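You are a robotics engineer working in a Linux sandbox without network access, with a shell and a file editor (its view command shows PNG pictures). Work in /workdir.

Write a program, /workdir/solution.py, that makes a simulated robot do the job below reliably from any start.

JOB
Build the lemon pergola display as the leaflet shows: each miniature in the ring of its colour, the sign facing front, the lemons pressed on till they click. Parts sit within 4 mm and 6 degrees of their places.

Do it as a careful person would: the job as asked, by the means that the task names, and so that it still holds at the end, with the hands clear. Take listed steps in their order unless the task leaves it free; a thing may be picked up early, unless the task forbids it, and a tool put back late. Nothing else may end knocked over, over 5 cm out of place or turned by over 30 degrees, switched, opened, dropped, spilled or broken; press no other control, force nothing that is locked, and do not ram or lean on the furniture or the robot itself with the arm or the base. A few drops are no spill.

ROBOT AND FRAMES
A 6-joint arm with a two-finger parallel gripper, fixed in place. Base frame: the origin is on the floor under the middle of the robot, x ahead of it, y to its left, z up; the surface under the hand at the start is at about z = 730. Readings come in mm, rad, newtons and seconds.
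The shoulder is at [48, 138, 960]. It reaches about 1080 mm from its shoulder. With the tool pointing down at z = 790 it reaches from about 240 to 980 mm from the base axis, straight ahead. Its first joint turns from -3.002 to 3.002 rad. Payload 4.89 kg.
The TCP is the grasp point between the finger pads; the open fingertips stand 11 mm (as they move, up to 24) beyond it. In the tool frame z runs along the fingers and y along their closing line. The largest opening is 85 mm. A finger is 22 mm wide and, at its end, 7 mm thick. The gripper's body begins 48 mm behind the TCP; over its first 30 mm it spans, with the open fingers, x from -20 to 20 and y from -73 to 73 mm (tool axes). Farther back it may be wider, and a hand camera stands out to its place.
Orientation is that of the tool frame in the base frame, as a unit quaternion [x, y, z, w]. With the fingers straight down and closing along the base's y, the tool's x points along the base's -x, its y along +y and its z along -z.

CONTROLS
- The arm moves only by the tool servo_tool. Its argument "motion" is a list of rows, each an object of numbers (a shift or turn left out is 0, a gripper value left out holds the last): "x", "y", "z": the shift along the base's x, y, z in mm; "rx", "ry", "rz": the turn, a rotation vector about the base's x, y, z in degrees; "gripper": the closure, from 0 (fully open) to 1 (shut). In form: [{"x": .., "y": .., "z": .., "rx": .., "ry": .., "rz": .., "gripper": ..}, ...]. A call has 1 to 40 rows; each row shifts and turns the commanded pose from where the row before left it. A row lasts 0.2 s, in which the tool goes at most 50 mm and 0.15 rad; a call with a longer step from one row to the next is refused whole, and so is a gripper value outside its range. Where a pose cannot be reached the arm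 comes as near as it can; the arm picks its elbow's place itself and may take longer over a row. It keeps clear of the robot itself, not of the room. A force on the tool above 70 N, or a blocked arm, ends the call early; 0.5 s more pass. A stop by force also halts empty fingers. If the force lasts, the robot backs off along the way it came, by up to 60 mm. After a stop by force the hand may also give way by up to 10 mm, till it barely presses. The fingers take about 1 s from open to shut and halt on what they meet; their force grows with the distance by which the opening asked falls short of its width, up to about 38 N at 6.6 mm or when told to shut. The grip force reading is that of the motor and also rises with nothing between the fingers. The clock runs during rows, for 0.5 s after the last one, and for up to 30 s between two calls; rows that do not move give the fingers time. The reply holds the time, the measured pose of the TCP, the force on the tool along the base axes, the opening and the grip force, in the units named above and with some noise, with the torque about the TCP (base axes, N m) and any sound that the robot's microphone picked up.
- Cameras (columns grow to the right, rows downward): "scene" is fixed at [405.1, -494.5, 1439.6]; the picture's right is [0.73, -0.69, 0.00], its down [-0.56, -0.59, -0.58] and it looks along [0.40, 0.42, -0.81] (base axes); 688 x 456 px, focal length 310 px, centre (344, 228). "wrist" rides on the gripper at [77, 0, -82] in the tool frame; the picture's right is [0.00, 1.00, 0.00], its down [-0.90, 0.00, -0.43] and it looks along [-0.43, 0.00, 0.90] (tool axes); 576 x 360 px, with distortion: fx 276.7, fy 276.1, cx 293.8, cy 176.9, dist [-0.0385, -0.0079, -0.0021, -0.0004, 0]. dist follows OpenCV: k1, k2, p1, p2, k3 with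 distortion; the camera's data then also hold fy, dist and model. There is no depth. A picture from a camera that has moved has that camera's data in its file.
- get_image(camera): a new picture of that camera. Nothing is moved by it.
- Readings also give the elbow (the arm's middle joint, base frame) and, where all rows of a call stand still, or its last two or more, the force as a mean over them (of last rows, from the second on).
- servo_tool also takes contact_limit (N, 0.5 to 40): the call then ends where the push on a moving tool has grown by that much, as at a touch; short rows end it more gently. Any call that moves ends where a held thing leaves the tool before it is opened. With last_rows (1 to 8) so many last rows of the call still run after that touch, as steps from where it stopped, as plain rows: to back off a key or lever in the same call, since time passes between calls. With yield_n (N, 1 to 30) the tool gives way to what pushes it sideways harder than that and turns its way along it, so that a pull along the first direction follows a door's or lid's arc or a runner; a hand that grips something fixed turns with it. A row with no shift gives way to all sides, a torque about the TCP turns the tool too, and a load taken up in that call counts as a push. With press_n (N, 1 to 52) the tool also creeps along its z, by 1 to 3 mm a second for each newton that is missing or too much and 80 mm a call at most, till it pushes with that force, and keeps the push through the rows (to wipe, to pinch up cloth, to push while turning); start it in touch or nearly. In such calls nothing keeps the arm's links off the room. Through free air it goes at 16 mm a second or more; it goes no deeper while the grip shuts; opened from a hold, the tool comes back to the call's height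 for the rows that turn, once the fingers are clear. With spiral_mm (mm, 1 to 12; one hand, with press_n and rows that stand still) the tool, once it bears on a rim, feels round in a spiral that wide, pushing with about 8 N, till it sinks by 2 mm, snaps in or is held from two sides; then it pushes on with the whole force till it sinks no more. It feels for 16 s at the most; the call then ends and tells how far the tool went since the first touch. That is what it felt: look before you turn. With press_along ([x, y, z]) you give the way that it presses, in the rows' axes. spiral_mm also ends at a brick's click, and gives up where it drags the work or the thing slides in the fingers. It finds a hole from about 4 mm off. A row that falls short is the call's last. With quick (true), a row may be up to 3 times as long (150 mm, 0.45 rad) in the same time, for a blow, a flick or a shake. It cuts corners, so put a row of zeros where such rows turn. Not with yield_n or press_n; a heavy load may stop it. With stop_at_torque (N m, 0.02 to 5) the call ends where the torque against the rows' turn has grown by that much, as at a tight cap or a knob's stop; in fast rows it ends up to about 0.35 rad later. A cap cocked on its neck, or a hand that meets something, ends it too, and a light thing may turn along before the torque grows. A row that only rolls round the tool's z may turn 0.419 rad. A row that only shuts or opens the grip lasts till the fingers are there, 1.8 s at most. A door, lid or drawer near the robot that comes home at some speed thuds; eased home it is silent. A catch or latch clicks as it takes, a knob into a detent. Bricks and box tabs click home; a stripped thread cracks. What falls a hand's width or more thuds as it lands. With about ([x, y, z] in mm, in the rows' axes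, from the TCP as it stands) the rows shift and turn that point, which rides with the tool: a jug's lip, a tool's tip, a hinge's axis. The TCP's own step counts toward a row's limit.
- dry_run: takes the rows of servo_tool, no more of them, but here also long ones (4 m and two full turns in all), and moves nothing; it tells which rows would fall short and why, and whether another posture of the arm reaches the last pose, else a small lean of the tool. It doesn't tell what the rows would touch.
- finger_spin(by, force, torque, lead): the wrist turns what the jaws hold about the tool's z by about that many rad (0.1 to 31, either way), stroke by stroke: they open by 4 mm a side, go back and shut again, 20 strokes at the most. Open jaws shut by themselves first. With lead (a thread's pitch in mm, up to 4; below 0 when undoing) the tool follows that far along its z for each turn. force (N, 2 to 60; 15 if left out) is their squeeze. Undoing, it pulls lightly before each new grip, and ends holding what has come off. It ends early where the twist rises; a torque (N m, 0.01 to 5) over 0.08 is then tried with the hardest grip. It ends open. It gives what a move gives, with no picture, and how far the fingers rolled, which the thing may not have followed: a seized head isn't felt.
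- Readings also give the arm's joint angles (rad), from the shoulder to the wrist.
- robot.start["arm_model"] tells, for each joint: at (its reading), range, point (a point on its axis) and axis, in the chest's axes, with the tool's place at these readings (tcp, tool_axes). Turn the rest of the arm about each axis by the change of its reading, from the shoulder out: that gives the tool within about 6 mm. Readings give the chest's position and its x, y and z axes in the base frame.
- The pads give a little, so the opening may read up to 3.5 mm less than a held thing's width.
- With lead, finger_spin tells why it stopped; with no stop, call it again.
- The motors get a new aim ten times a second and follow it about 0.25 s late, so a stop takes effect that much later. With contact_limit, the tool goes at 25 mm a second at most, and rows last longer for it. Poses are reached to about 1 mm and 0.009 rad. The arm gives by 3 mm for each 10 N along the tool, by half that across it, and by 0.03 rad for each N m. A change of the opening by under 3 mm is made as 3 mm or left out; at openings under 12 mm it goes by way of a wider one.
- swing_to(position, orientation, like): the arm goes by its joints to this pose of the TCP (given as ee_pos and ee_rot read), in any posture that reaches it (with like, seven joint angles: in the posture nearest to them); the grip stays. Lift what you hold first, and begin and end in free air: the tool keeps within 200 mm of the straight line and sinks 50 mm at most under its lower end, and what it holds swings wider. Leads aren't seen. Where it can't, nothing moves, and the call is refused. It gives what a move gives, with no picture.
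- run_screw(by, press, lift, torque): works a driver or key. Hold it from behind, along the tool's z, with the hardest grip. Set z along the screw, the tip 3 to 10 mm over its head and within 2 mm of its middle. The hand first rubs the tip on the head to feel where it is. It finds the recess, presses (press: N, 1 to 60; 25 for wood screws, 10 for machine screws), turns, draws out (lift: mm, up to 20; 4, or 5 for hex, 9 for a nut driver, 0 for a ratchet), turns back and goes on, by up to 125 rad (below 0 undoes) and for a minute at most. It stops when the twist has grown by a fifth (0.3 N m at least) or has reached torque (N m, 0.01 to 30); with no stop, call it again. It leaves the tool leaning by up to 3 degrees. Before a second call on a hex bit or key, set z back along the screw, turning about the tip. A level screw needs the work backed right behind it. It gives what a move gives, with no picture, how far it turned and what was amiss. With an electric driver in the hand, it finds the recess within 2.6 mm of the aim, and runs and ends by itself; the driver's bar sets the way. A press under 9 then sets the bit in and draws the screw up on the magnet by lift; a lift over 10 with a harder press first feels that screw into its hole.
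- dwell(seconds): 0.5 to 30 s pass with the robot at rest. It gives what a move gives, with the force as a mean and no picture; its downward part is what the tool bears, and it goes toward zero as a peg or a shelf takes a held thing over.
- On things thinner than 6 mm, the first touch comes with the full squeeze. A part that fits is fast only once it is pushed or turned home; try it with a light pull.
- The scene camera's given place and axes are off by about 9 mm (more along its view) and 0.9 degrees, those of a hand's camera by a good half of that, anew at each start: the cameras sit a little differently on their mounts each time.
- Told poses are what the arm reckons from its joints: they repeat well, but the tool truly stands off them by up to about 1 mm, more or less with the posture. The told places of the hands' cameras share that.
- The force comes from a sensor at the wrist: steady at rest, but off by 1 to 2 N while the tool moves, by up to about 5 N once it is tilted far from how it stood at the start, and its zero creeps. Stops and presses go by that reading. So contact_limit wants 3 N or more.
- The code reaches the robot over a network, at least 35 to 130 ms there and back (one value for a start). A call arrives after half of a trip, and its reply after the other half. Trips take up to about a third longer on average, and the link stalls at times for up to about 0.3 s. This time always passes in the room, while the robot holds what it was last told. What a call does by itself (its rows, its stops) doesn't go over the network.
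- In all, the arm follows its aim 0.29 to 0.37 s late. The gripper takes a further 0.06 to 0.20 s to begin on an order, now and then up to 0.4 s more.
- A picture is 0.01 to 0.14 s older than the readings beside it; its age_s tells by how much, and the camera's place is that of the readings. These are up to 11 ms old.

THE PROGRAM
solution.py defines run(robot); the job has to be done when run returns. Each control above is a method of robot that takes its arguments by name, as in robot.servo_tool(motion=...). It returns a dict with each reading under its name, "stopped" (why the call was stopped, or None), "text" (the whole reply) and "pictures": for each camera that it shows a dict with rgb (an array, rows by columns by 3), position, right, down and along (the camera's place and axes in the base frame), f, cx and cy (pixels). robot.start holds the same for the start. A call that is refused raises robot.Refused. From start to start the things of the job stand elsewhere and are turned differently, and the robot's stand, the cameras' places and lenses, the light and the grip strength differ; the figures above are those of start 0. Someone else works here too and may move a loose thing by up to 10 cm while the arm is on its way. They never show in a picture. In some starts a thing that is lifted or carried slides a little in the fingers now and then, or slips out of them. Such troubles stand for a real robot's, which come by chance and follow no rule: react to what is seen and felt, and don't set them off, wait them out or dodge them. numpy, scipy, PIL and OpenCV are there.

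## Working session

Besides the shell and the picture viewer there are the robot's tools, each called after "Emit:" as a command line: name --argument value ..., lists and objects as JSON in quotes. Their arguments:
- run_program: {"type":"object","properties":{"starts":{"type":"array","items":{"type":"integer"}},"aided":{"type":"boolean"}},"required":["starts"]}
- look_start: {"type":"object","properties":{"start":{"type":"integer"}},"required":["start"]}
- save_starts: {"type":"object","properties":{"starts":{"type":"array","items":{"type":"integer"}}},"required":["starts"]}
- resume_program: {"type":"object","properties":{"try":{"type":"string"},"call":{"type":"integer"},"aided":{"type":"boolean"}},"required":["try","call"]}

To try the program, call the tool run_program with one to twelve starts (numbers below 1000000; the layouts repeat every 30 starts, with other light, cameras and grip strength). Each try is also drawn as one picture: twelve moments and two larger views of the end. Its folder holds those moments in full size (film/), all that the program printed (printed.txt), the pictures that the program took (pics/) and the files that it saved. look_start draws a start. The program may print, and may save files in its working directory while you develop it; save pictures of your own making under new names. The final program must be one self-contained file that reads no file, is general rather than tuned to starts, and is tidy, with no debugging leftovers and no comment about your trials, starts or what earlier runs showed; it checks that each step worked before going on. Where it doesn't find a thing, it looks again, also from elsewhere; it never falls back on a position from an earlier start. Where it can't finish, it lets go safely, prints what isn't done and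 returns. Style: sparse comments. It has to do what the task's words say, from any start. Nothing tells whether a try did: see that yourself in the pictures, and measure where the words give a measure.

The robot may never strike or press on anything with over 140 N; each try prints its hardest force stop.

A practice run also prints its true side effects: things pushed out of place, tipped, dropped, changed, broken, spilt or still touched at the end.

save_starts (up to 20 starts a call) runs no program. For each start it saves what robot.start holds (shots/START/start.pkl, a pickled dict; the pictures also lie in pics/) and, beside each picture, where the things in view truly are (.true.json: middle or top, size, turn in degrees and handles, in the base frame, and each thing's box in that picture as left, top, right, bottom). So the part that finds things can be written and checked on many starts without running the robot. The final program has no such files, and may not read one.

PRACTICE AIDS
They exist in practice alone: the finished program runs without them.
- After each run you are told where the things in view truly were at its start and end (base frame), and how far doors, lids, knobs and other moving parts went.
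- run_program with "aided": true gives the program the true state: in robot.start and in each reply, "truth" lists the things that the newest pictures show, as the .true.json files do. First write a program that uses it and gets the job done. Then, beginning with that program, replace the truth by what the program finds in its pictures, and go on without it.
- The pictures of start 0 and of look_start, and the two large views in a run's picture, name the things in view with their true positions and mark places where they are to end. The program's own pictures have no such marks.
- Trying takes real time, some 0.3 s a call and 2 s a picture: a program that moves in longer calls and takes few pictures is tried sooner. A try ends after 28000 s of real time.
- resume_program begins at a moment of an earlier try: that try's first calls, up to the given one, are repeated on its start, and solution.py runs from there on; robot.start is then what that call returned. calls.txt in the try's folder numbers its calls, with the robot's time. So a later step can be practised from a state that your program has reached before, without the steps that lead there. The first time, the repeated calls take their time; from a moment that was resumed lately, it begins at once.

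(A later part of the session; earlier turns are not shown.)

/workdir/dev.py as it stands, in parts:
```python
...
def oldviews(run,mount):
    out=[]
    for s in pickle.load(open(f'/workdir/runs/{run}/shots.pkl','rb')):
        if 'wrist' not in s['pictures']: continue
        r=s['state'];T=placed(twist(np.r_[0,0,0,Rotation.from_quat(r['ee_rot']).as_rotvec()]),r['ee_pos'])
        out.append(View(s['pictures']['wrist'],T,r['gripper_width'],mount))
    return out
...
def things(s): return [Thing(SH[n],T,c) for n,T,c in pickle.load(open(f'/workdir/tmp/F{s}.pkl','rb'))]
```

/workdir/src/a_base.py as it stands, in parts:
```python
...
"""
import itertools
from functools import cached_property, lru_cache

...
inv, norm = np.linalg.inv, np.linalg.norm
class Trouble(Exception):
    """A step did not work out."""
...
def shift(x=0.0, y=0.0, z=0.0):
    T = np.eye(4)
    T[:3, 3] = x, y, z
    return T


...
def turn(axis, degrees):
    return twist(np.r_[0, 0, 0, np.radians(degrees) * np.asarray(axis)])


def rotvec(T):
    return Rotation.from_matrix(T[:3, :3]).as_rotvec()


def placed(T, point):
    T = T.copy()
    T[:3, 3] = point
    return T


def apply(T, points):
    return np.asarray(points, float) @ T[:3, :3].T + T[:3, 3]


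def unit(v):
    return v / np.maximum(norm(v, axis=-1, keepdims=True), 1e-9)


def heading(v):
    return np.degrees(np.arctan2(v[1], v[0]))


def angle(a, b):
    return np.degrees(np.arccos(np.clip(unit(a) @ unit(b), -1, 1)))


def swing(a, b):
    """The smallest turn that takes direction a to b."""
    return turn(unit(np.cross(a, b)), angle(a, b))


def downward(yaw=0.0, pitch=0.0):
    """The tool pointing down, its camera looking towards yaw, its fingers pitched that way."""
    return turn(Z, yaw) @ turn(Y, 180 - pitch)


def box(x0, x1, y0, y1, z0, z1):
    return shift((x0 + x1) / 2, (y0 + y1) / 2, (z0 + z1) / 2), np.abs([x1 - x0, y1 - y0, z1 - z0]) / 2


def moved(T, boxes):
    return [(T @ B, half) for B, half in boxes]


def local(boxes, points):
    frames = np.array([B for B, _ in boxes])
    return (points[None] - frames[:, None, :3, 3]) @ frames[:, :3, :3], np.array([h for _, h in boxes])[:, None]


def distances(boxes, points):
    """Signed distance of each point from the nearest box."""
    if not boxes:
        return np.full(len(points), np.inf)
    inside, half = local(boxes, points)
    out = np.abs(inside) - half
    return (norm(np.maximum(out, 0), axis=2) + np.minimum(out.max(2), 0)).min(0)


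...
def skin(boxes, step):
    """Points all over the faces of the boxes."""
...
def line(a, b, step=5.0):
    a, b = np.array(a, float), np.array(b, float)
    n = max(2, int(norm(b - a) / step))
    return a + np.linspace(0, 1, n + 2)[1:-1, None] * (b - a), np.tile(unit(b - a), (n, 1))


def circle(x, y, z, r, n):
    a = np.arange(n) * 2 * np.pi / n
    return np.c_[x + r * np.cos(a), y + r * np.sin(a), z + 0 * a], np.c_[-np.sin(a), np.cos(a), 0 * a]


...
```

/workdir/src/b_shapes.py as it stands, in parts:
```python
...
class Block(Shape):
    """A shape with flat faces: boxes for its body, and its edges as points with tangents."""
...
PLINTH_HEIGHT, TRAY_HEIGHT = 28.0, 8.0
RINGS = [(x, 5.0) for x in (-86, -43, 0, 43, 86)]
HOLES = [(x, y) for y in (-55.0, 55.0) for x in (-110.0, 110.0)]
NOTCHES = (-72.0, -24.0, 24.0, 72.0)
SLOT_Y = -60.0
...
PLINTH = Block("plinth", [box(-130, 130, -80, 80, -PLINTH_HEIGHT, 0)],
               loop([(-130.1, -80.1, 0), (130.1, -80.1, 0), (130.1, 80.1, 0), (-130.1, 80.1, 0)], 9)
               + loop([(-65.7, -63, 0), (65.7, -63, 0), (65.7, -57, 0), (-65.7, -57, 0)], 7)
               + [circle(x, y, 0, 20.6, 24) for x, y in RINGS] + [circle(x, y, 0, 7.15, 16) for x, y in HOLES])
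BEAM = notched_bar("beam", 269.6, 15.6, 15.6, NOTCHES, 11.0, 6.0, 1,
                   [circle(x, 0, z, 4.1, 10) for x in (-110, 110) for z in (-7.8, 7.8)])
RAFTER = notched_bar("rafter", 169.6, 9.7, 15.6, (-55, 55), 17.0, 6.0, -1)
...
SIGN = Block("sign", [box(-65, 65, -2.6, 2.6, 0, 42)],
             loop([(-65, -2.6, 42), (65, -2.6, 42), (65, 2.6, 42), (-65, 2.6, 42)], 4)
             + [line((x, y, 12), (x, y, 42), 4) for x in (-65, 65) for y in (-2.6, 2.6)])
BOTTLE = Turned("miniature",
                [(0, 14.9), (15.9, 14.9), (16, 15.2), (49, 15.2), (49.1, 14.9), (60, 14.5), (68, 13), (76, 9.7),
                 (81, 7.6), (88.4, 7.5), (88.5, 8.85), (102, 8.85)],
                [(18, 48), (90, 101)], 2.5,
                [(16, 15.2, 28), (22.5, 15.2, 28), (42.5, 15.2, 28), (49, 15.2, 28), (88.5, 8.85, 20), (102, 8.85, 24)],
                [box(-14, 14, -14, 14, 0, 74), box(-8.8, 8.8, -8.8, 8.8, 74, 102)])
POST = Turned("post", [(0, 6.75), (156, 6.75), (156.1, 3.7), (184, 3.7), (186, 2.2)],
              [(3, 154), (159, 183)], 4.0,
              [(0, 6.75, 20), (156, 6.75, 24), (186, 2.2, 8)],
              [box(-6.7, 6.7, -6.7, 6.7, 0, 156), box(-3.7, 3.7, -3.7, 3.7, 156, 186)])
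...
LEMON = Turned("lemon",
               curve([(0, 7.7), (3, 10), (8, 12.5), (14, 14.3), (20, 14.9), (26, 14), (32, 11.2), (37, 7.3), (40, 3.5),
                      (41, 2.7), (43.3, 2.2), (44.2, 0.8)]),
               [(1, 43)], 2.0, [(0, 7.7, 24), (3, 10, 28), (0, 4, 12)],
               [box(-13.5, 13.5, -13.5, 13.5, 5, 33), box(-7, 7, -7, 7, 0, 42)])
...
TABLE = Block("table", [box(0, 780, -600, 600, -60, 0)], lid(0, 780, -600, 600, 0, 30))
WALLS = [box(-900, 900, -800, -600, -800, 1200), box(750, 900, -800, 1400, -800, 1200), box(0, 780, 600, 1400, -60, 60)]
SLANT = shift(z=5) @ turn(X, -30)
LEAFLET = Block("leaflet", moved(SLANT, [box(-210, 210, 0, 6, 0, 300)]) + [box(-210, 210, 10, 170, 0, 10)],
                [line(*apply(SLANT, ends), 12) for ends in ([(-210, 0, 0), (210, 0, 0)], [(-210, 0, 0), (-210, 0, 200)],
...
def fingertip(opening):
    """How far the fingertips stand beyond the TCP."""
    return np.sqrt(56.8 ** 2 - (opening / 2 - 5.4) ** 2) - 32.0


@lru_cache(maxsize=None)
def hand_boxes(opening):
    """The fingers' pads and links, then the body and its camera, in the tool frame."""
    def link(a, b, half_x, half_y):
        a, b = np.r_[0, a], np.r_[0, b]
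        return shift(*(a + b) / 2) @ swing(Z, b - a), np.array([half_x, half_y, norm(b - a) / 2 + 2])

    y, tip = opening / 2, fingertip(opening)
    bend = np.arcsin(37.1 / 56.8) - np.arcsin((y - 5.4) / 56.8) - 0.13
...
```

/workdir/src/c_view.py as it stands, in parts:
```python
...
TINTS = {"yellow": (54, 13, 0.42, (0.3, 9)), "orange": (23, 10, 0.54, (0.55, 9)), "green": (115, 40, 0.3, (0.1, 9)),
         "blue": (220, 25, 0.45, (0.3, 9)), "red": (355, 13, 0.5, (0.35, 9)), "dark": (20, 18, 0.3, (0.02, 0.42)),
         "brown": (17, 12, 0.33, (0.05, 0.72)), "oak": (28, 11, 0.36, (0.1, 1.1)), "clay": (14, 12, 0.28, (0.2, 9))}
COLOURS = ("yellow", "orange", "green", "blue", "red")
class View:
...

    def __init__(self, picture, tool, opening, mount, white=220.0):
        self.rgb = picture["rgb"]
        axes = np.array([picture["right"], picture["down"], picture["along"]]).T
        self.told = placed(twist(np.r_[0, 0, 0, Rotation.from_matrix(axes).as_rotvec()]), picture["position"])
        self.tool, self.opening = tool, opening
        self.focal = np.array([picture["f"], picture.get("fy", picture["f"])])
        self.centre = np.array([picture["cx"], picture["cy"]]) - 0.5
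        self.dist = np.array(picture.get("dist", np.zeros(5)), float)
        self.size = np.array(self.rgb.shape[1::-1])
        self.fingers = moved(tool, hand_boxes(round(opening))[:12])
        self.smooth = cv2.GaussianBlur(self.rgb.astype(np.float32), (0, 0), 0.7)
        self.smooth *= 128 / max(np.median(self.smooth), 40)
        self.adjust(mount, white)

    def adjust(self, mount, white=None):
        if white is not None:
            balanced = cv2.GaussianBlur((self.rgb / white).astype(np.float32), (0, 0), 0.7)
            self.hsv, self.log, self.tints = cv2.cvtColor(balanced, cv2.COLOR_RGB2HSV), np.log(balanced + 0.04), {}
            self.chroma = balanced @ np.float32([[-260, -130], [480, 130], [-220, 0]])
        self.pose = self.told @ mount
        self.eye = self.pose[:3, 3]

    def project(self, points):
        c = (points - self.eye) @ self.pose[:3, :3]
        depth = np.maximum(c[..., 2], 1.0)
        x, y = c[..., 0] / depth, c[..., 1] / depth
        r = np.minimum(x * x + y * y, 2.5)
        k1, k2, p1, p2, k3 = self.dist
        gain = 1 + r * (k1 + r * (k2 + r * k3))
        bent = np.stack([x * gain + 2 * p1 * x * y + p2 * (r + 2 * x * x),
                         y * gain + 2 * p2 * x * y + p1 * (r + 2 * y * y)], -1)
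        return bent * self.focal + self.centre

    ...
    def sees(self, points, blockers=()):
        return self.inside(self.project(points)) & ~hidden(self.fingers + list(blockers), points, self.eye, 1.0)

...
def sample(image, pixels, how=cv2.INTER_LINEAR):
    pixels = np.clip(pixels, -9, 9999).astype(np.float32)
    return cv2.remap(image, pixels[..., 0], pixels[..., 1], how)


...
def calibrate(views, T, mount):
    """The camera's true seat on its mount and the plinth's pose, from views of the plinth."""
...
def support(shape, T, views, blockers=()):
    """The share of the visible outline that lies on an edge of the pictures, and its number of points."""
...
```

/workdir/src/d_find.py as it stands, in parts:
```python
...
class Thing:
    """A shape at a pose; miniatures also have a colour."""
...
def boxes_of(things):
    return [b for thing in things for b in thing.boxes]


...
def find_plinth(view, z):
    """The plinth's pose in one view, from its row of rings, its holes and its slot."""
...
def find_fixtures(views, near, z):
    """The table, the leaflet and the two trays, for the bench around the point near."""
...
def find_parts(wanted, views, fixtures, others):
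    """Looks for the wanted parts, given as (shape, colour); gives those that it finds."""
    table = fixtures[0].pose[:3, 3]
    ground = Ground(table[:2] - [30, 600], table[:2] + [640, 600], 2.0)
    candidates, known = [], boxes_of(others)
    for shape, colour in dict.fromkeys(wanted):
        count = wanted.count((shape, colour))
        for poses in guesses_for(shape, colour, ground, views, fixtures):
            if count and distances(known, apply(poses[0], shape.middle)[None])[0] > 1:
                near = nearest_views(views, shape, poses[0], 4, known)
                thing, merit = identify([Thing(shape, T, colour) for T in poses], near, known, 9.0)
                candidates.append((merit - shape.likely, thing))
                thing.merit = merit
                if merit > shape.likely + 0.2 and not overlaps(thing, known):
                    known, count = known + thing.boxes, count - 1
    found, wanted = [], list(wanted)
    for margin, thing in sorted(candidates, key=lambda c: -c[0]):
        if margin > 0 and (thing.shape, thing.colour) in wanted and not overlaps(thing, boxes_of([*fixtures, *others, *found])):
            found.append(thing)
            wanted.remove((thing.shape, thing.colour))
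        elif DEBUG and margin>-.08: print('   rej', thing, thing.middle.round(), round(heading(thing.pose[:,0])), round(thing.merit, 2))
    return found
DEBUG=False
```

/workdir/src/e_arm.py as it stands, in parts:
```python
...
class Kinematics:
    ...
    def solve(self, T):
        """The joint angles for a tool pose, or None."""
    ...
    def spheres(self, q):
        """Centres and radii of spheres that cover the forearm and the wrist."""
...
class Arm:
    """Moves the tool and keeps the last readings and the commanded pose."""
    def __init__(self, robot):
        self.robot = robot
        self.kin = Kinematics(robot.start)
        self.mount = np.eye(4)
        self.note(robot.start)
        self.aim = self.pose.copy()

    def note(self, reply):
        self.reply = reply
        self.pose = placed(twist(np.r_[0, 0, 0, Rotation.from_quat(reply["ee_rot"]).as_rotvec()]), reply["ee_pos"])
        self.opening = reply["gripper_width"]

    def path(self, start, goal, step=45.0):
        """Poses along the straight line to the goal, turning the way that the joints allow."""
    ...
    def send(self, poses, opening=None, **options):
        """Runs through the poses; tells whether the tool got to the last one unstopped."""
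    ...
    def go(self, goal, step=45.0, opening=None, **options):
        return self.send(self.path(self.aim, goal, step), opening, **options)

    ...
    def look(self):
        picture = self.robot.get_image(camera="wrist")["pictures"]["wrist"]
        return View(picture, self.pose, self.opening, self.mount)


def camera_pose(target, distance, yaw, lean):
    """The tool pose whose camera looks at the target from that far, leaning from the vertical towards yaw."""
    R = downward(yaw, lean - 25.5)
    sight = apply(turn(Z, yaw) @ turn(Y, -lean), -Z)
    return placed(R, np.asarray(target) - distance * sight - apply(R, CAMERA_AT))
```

View /workdir/tmp/a.png

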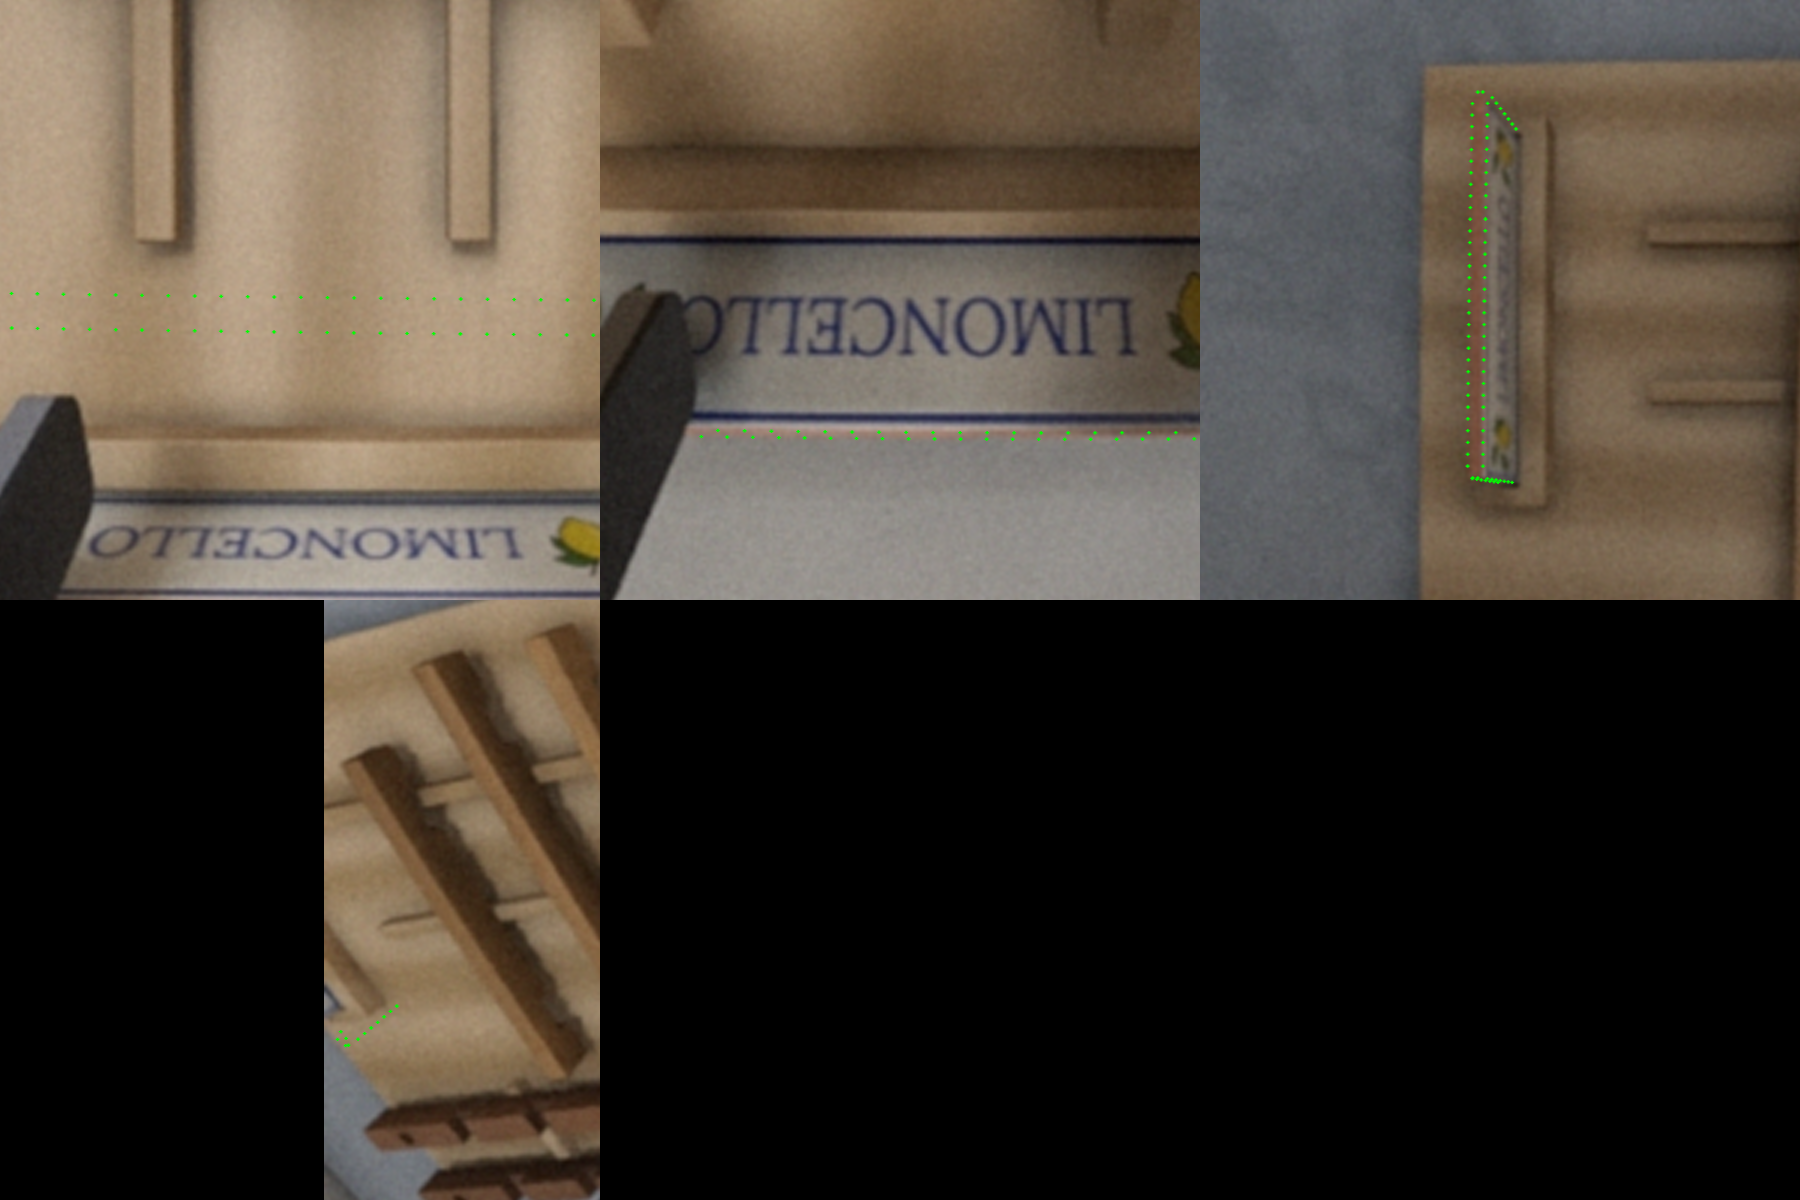

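```bash
cd /workdir; python3 - <<'E'
s=open('src/b_shapes.py').read()
a=s.index("@lru_cache(maxsize=None)\ndef hand_skin")
s=s[:a]+'''@lru_cache(maxsize=None)
def hand_skin(opening):
    """Clouds of points on the pads, the links and the body, each with the room that it needs."""
    boxes = hand_boxes(opening)
    return [(skin([boxes[0], boxes[6]], 6), 0), (skin(boxes[1:6] + boxes[7:12], 11), 1.5), (skin(boxes[12:], 16), 6)]


'''
s=s.replace('''WALLS = [box(-900, 900, -800, -600, -800, 1200), box(750, 900, -800, 1400, -800, 1200), box(0, 780, 600, 1400, -60, 60)]''','''ROOM = [box(-900, 900, -800, -595, -800, 1200), box(740, 900, -800, 1400, -800, 1200), box(0, 780, 600, 1400, -60, 60)]''')
s=s.replace("box(-210, 210, 0, 6, 0, 300)","box(-215, 215, -4, 10, 0, 305)")
s=s.replace('''LEAFLET = Block("leaflet", moved(SLANT, [box(-215, 215, -4, 10, 0, 305)])''','''LEAFLET = Block("leaflet", moved(SLANT, [box(-210, 210, 0, 10, 0, 305)])''')
open('src/b_shapes.py','w').write(s)
s=open('src/a_base.py').read()
s=s.replace('''def distances(boxes, points):
    """Signed distance of each point from the nearest box."""
    if not boxes:
        return np.full(len(points), np.inf)
    inside, half = local(boxes, points)
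    out = np.abs(inside) - half
    return (norm(np.maximum(out, 0), axis=2) + np.minimum(out.max(2), 0)).min(0)
''','''def distance_table(boxes, points):
    inside, half = local(boxes, points)
    out = np.abs(inside) - half
    return norm(np.maximum(out, 0), axis=2) + np.minimum(out.max(2), 0)


def distances(boxes, points):
    """Signed distance of each point from the nearest box."""
    return distance_table(boxes, points).min(0) if boxes else np.full(len(points), np.inf)


def boxes_near(boxes, centre, radius):
    return [b for b, d in zip(boxes, distance_table(boxes, centre[None])) if d < radius] if boxes else []


def gap(boxes, points, horizon=40.0):
    """The least distance between a cloud of points and the boxes, up to the horizon."""
    centre = points.mean(0)
    near = boxes_near(boxes, centre, norm(points - centre, axis=1).max() + horizon)
    return min(horizon, distances(near, points).min())
''').replace("import itertools\n","import copy\n")
open('src/a_base.py','w').write(s)
s=open('src/c_view.py').read()
s=s.replace('''    def project(self, points):''','''    def moved_to(self, tool):
        """The same camera at another pose of the tool, to tell what it would see."""
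        other = copy.copy(self)
        other.pose = tool @ inv(self.tool) @ self.pose
        other.eye, other.fingers = other.pose[:3, 3], moved(tool, hand_boxes(85)[:12])
        return other

    def project(self, points):''')
s=s.replace("white=220.0","white")
open('src/c_view.py','w').write(s)
s=open('dev.py').read().replace("r['gripper_width'],mount))","r['gripper_width'],mount,220.))");open('dev.py','w').write(s)
s=open('src/d_find.py').read()
s=s.replace("                thing.merit = merit\n","                thing.merit = merit  # DEV\n").replace("round(thing.merit, 2))\n","round(thing.merit, 2))  # DEV\n").replace("DEBUG=False\n","DEBUG=False  # DEV\n\n")
open('src/d_find.py','w').write(s)
s=open('src/e_arm.py').read()
s=s.replace("        self.mount = np.eye(4)\n","        self.mount, self.white = np.eye(4), 220.0\n").replace("self.opening, self.mount)","self.opening, self.mount, self.white)")
s=s.replace('''        self.opening = reply["gripper_width"]
''','''        self.opening = reply["gripper_width"]
        self.clicks += "click" in reply["text"]
''').replace("        self.note(robot.start)\n","        self.clicks = 0\n        self.note(robot.start)\n")
open('src/e_arm.py','w').write(s)
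E
cat > src/f_plan.py <<'E'
# ---------------------------------------------------------------- holds and places

class Hold:
    """A way to hold a part: the fingertips reach depth past the point, the pads are width apart."""

    def __init__(self, cost, point, R, depth, width, spare):
        self.cost, self.width, self.opening = cost, width, round(width + spare)
        self.tool = placed(R, np.add(point, (depth - fingertip(width)) * R[:3, 2]))


@lru_cache(maxsize=None)
def holds_for(shape):
    holds = []
    for spare, extra in ((14, 0), (7, 3)):
        for pitch in (0, 15, -15, 30, -30, 45, -45, 60, -60):
            cost, R, slant = extra + abs(pitch) / 15, downward(0, pitch), np.radians(abs(pitch))
            if shape is BOTTLE:
                holds.append(Hold(cost, (0, 0, 95), R, 14 - abs(pitch) / 8, 17.7, spare))
                if abs(pitch) >= 30:
                    holds.append(Hold(cost - 0.5, (0, 0, 48), R, 7, 30, spare))
            elif shape is POST:
                holds.append(Hold(cost, (0, 0, 138), R, 17, 13.5, spare))
                if abs(pitch) >= 30:
                    holds.append(Hold(cost, (0, 0, 100), R, (5.2 - 11 * np.cos(slant)) / np.sin(slant), 13.5, spare))
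            elif shape is LEMON:
                holds.append(Hold(extra + abs(pitch) / 60 + 0.7 * (pitch < 0), (0, 0, 20), R, 7, 29.8, spare))
            elif abs(pitch) <= 45:
                low = 29 if shape is SIGN else -5.6
                for x in (0, 12, -12, 25, -25, 48, -48):
                    for side in (0, 180):
                        point = (x * np.cos(np.radians(side)), 0, low + 11 * np.sin(slant))
                        best = -12 if shape is RAFTER else 0
                        holds.append(Hold(cost + abs(x - best) / 20, point, turn(Z, side) @ R, 0, shape.size[1], spare))
    return sorted(holds, key=lambda hold: hold.cost)


def variants(shape, T):
    """The poses in which a part looks the same as at T."""
    if isinstance(shape, Turned):
        level = heading(T[2, :2]) if abs(T[2, 2]) < 0.9 else 0
        return [T @ turn(Z, level + a) for a in range(0, 360, 15)]
    return [T] if shape is SIGN else [T, T @ turn(Z, 180)]


def nearest_variant(shape, T, like):
    if isinstance(shape, Turned):
        return placed(swing(like[:3, 2], T[:3, 2]) @ like, T[:3, 3])
    return min(variants(shape, T), key=lambda V: norm(rotvec(V @ inv(like))))


def spanning(a, b, drop):
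    """The level pose midway between two points, its x running from one to the other."""
    return shift(*(a + b) / 2 - drop * Z) @ turn(Z, heading(b - a))


class Site:
    """A place in the display: its part, its pose on the plinth, how far the part sinks in, and what it rests on."""

    def __init__(self, shape, x, y, z, sink, colour=None, on=(), yaw=0):
        self.shape, self.colour, self.sink, self.on = shape, colour, sink, on
        self.plan, self.part = shift(x, y, z) @ turn(Z, yaw), None

    def pose(self, plinth):
        """Where the part belongs, given how the parts under it really stand."""
        T = plinth @ self.plan
        points = []
        for site in self.on:
            nominal, actual = plinth @ site.plan, site.part.pose
            if site.shape is POST:
                points.append(apply(actual, (0, 0, 180)))
            else:
                points.append(apply(nearest_variant(BEAM, actual, nominal), (self.plan[0, 3], 0, 0)))
        if not points:
            return T
        if len(points) == 2:
            T = spanning(*points, 0)
        return placed(T, np.r_[np.mean(points, 0)[:2], (plinth @ self.plan)[2, 3]])

    def __str__(self):
        x, y = self.plan[:2, 3]
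        return f"{Thing(self.shape, self.plan, self.colour)} at ({x:.0f}, {y:.0f}) on the plinth"


POST_SINK, SIGN_SINK, LEMON_SINK = 20.0, 10.0, 14.0


def sites_in_order(colours):
    """The places of all parts, in the order of the leaflet."""
    shoulder = 156 - POST_SINK
    bottles = [Site(BOTTLE, x, y, -8, 8, colour) for (x, y), colour in zip(RINGS, colours)]
    posts = [Site(POST, x, y, -POST_SINK, POST_SINK) for x, y in HOLES]
    beams = [Site(BEAM, 0, HOLES[k][1], shoulder + 7.8, 30, on=posts[k:k + 2]) for k in (0, 2)]
    rafters = [Site(RAFTER, x, 0, shoulder + 11.4, 12, on=beams, yaw=90) for x in NOTCHES]
    lemons = [Site(LEMON, *post.plan[:2, 3], shoulder + 30 - LEMON_SINK, LEMON_SINK, on=[post]) for post in posts]
    return bottles + [Site(SIGN, 0, SLOT_Y, -SIGN_SINK, SIGN_SINK)] + posts + beams + rafters + lemons


E
cat > src/g_bench.py <<'E'
# ---------------------------------------------------------------- moving and looking

class Bench:
    """What is known of the bench, and the ways to move and look about on it."""

    def __init__(self, robot):
        self.arm = Arm(robot)
        self.fixtures, self.loose, self.sites = (), [], []
        self.plinth = self.held = self.view = None

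    def built(self):
        return [self.plinth] + [site.part for site in self.sites if site.part]

    def standing(self, *without):
        """The boxes of all things on the table."""
        return boxes_of(t for t in [*self.fixtures[1:], *self.built(), *self.loose] if t not in without)

    def obstacles(self, *without):
        table, leaflet = self.fixtures[:2]
        return self.standing(*without) + table.boxes + moved(table.pose, ROOM) + [(B, h + 8) for B, h in leaflet.boxes]

    def clearance(self, T, opening, boxes, load=None):
        """The room around the arm, the hand and its load at a pose; below zero where it can't be taken."""
        q = self.arm.kin.solve(T)
        if q is None:
            return -99.0
        centres, radii = self.arm.kin.spheres(q)
        body = apply(T, hand_skin(85)[2][0][::7])
        room = min((distances(boxes, centres) - radii).min() - 10,
                   (norm(body[:, None] - centres[:9], axis=2) - radii[:9]).min() + 10)
        for points, margin in hand_skin(round(opening)) + ([] if load is None else [(load, 0)]):
            if room > 0:
                room = min(room, gap(boxes, apply(T, points)) - margin)
        return room

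    def load(self):
        return self.held and apply(self.held.pose, self.held.shape.skin[::3])

    def raised(self, T, z):
        """The pose lifted to z, and drawn in towards the shoulder as far as the reach needs."""
        T = placed(T, np.r_[T[:2, 3], max(z, T[2, 3])])
        inward = unit((self.arm.kin.base - T[:3, 3]) * [1, 1, 0])
        poses = (shift(*inward * d) @ T for d in range(0, 330, 15))
        return next((P for P in poses if self.arm.kin.solve(shift(*-8 * inward) @ P) is not None), T)

    def routes(self, start, goal):
        top = max(start[2, 3], goal[2, 3])
        if norm((goal - start)[:2, 3]) > 200:
            tallest = max([apply(t.pose, t.shape.skin)[:, 2].max() for t in self.loose], default=0)
            hang = 25 if self.held is None else start[2, 3] - apply(start, self.load())[:, 2].min()
            top = max(top, tallest + hang + 20)
        if top < min(start[2, 3], goal[2, 3]) + 60 or norm((goal - start)[:2, 3]) <= 200:
            yield [goal]
        for z in top + np.array([0, 40, 90, 150, 220]):
            a, b = self.raised(start, z), self.raised(goal, z)
            yield [a, b, goal]
            inner = self.raised(placed(downward(), self.plinth.pose[:3, 3] * [0.6, 1, 1]), z)
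            yield [a, inner, b, goal]

    def travel(self, goal, opening=None):
        """Takes the hand to a pose by a way that is clear of everything known."""
        start, boxes, load = self.arm.aim, self.obstacles(), self.load()
        width = max(self.arm.opening, opening or 0)
        ends = [(T, self.clearance(T, width, boxes, load)) for T in (start, goal)]

        def clear(poses):
            joints = [self.arm.kin.solve(T) for T in poses]
            if any(q is None for q in joints) or np.abs(np.diff(joints, axis=0)).max(initial=0) > 0.7:
                return False
            for T in poses:
                need = min([22] + [room - 2 + 0.08 * (norm((T - E)[:3, 3]) + 80 * norm(rotvec(T @ inv(E))))
                                   for E, room in ends])
                if self.clearance(T, width, boxes, load) < need:
                    return False
            return True

        for stops in self.routes(start, goal):
            poses, last = [], start
            for stop in stops:
                if not np.allclose(stop, last, atol=1e-3):
                    poses += self.arm.path(last, stop, 30 if self.held else 40) + [stop]
                last = stop
            if not poses or clear(poses):
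                if not self.arm.send(poses[:-1], opening):
                    raise Trouble(f"the arm was stopped on its way ({self.arm.reply['stopped']})")
                return
        raise Trouble("there is no clear way for the arm")

    def look(self):
        self.view = self.arm.look()
        return self.view

    def look_at(self, things, earlier=(), distance=190):
        """Takes a near picture of things, from another side than the earlier views."""
        points = np.vstack([apply(t.pose, t.shape.skin[::len(t.shape.skin) // 25 + 1]) for t in things])
        target = (points.min(0) + points.max(0)) / 2
        now, boxes, blockers = self.arm.kin.solve(self.arm.aim), self.obstacles(), self.standing(*things)
        camera, options = inv(self.view.tool) @ self.view.pose, []
        for yaw, pitch, aside, far in product(range(0, 360, 30), (-15, 5, 25, 45), (0, -0.5, 0.5), (1, 1.3, 1.7)):
            R = downward(yaw, pitch)
            sight = (R @ camera)[:3, :3] @ unit(np.array([aside, -0.12, 1]))
            T = placed(R, target - far * distance * sight - apply(R, camera[:3, 3]))
            q = self.arm.kin.solve(T)
            if q is not None:
                apart = min([angle(sight, target - view.eye) for view in earlier], default=90)
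                options.append((0.25 * np.abs(q - now).max() if now is not None else 0, max(0, 45 - apart) / 12,
                                1.5 * far, abs(angle(sight, -Z) - 30) / 25, 0.3 * abs(aside), T))
        best = (np.inf, None)
        for *costs, T in sorted(options, key=lambda o: sum(o[:-1])):
            if sum(costs) >= best[0]:
                break
            cost = sum(costs) + 4 * (1 - self.view.moved_to(T).sees(points, blockers).mean())
            if cost < best[0] and self.clearance(T, 85, boxes) > 25:
                best = cost, T
        if best[1] is None:
            raise Trouble(f"the {things[0]} can't be looked at")
        self.travel(best[1], 85)
        return self.look()

    def aim_at(self, target, height, lean, yaw=0):
        """A pose that looks at the target from a height, leaning more where the reach is short."""
        for more in range(0, 41, 4):
            way = yaw if more == 0 else heading(target - self.arm.kin.base) * min(1, more / 12)
            T = camera_pose(target, height / np.cos(np.radians(lean + more)), way, lean + more)
            if self.arm.kin.solve(shift(x=10) @ T) is not None:
                return T
        return None

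    def fly(self, T):
        if self.fixtures:
            self.travel(T, 85)
        elif not self.arm.go(T, opening=85):
            raise Trouble("the arm was stopped on its way")

    def sweep(self, centre, offsets):
        """Pictures of the whole bench, from high above it."""
        views = []
        for dx, dy, lean in offsets:
            T = self.aim_at(centre + [dx, dy, 0], 335, lean)
            if T is not None and (not self.fixtures or self.clearance(T, 85, self.obstacles()) > 20):
                self.fly(T)
                views.append(self.look())
        return views

    def settle_in(self):
        """Finds the plinth, calibrates the camera on it, and looks over the bench."""
        ahead = np.array([690.0, -60.0, TABLE_Z])
        for dx, dy in ((0, 0), (-60, -150), (-60, 150), (100, 0)):
            self.fly(self.aim_at(ahead + [dx, dy, 0], 420, 20))
            views = [self.look()]
            T, merit = find_plinth(views[0], TABLE_Z + PLINTH_HEIGHT)
            if merit > 0.55:
                break
        else:
            raise Trouble("the plinth is not to be seen")
        for distance, yaw, lean in ((230, 0, 8), (260, 0, 45), (220, -75, 20), (220, 75, 20)):
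            P = camera_pose(T[:3, 3], distance, yaw, lean)
            if self.arm.kin.solve(P) is not None:
                self.fly(P)
                views.append(self.look())
        self.arm.mount, T = calibrate(views, T, self.arm.mount)
        self.arm.white = np.median([sample(v.rgb, v.project(apply(T, [line((-80, 50, 0), (80, 50, 0))[0]])))[0]
                                    for v in views[1:]], (0, 1))
        self.fly(placed(downward(), np.r_[T[:2, 3] - [80, 0], T[2, 3] + 240]))
        views += self.sweep(T[:3, 3] - PLINTH_HEIGHT * Z, SWEEP)
        shown = [v for v in views if support(PLINTH, T, [v])[1] > 100]
        self.arm.mount, T = calibrate(shown, T, self.arm.mount)
        for view in views:
            view.adjust(self.arm.mount, self.arm.white)
        self.plinth = Thing(PLINTH, T)
        self.sites = sites_in_order(ring_colours(views[1:5], T))
        self.fixtures = find_fixtures(views, T[:3, 3], T[2, 3] - PLINTH_HEIGHT)
        self.loose = find_parts(self.wanted(), views, self.fixtures, self.built())
        note('settled', self.arm.mount[:3, 3], T[:3, 3], heading(T[:, 0]), len(self.loose), [s.colour for s in self.sites[:5]])  # DEV

    def wanted(self):
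        return [(site.shape, site.colour) for site in self.sites if not site.part]

    def survey(self):
        """Looks over the whole bench again, since things are not where they were."""
        table = self.fixtures[0].pose
        self.sweeps = getattr(self, "sweeps", 0) + 1
        jog = np.array([(0, 0, 0), (30, 45, 8), (-30, -45, -5)][self.sweeps % 3])
        views = self.sweep(apply(table, (210, 0, 0)), np.array(SWEEP) + jog)
        self.fixtures = find_fixtures(views, self.plinth.pose[:3, 3], table[2, 3])
        self.loose = find_parts(self.wanted(), views, self.fixtures, self.built())
        note('surveyed', len(self.loose), len(self.wanted()))  # DEV


TABLE_Z = 730.0
SWEEP = [(-40, -200, 12), (-40, -380, 12), (150, -380, 28), (150, -200, 28), (170, 30, 32), (140, 230, 28),
         (140, 420, 28), (-60, 420, 12), (-60, 230, 12)]


def ring_colours(views, plinth):
    """The colour of each ring on the plinth."""
    misses = []
    for x, y in RINGS:
        points = apply(plinth, circle(x, y, 0, 19, 24)[0])
        pixels = np.vstack([sample(v.log, v.project(points)[None])[0][v.sees(points)] for v in views])
        hue = cv2.cvtColor(np.exp(np.median(pixels, 0))[None, None], cv2.COLOR_RGB2HSV)[0, 0, 0]
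        misses.append([abs((hue - TINTS[colour][0] + 180) % 360 - 180) for colour in COLOURS])
    return [COLOURS[k] for k in linear_sum_assignment(np.square(misses))[1]]


E
sed -i 's/^from functools import cached_property, lru_cache/from functools import cached_property, lru_cache\nfrom itertools import product/' src/a_base.py; cat runs/005_start0/calls.txt | tail -5; tail -c 1500 runs/005_start0/printed.txt
```

```text
54 102.3 s servo_tool
55 102.4 s get_image
56 104.2 s servo_tool
57 105.5 s servo_tool
58 105.6 s get_image
N', 'stops so far': 1, 'stopped in row 8': "the force on the tool changed by as much as was asked; the commanded pose now lies on the row's line, as far along as the tool got"}
spiral 102.3 at [ 552.5 -100.7  851.6] err [ 0.6  1.9 -3.4] [-15.  12.  -6.] F [-2.2, -7.2, 9.8] [-0.51, 0.26, 0.12] w 17.2 37.9 None {'mean force': [0.0, -2.54, 6.85], 'the tool went since the first touch': [0.5, 1.9, -3.6], 'hardest press of base, trunk or arm so far': '45 N', 'stops so far': 1}
t: 102.3
ee_pos: [552.5, -100.7, 851.6]
ee_rot: [0.101, 0.995, -0.01, -0.003]
force: [-2.2, -7.2, 9.8]
mean force: [0.0, -2.54, 6.85]
wrist_torque: [-0.51, 0.26, 0.12]
gripper_width: 17.2
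grip_force: 37.9
joint angles: [-0.461, 0.258, 0.0, 2.098, 2.36, 1.593, -0.258]
elbow: [161.0, -42.1, 1371.0]
joints allow a turn about the tool's z of: [3.316, -2.793]
the tool went since the first touch: [0.5, 1.9, -3.6]
chest position: [-0.2, -0.1, 960.1]
chest axes: [[1.0, 0.0, 0.0002], [0.0, 1.0, 0.0001], [-0.0002, -0.0001, 1.0]]
hardest press of base, trunk or arm so far: 45 N
stops so far: 1
open 104.2 at [ 552.3 -100.4  851.6] err [-0.2  0.3  0. ] [-4. -2. -4.] F [-0.1, 0.3, 0.2] [-0.04, -0.04, 0.01] w 35.2 0.1 None {'mean force': [0.04, -0.11, 0.02], 'hardest press of base, trunk or arm so far': '45 N', 'stops so far': 1}
up 105.5 at [552.7 -98.3 947.8] err [ 0.2  2.4 -3.8] [13. -9.  6.] F [0.1, 0.3, -0.5] [-0.05, 0.02, -0.02] w 35.2 0.0 None {'hardest press of base, trunk or arm so far': '45 N', 'stops so far': 1}
```

```bash
cd /workdir; ls -la src; python3 -c "import dev; print('ok')"; sed -n 1,12p runs/005_start0/calls.txt
```

```text
total 84
drwxr-xr-x 2 agent agent  4096 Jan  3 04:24 .
drwxr-xr-x 8 agent agent  4096 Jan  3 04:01 ..
-rw-r--r-- 1 agent agent  4423 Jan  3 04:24 a_base.py
-rw-r--r-- 1 agent agent 10379 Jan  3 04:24 b_shapes.py
-rw-r--r-- 1 agent agent 12012 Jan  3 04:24 c_view.py
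-rw-r--r-- 1 agent agent 13314 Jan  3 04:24 d_find.py
-rw-r--r-- 1 agent agent  6570 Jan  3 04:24 e_arm.py
-rw-r--r-- 1 agent agent  4478 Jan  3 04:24 f_plan.py
-rw-r--r-- 1 agent agent 10364 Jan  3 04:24 g_bench.py
ok
1 1.8 s servo_tool
2 3.3 s servo_tool
3 3.5 s get_image
4 4.7 s servo_tool
5 4.8 s get_image
6 6.2 s servo_tool
7 6.3 s get_image
8 7.8 s servo_tool
9 9.2 s servo_tool
10 9.3 s get_image
11 11.6 s servo_tool
12 13.6 s servo_tool
```

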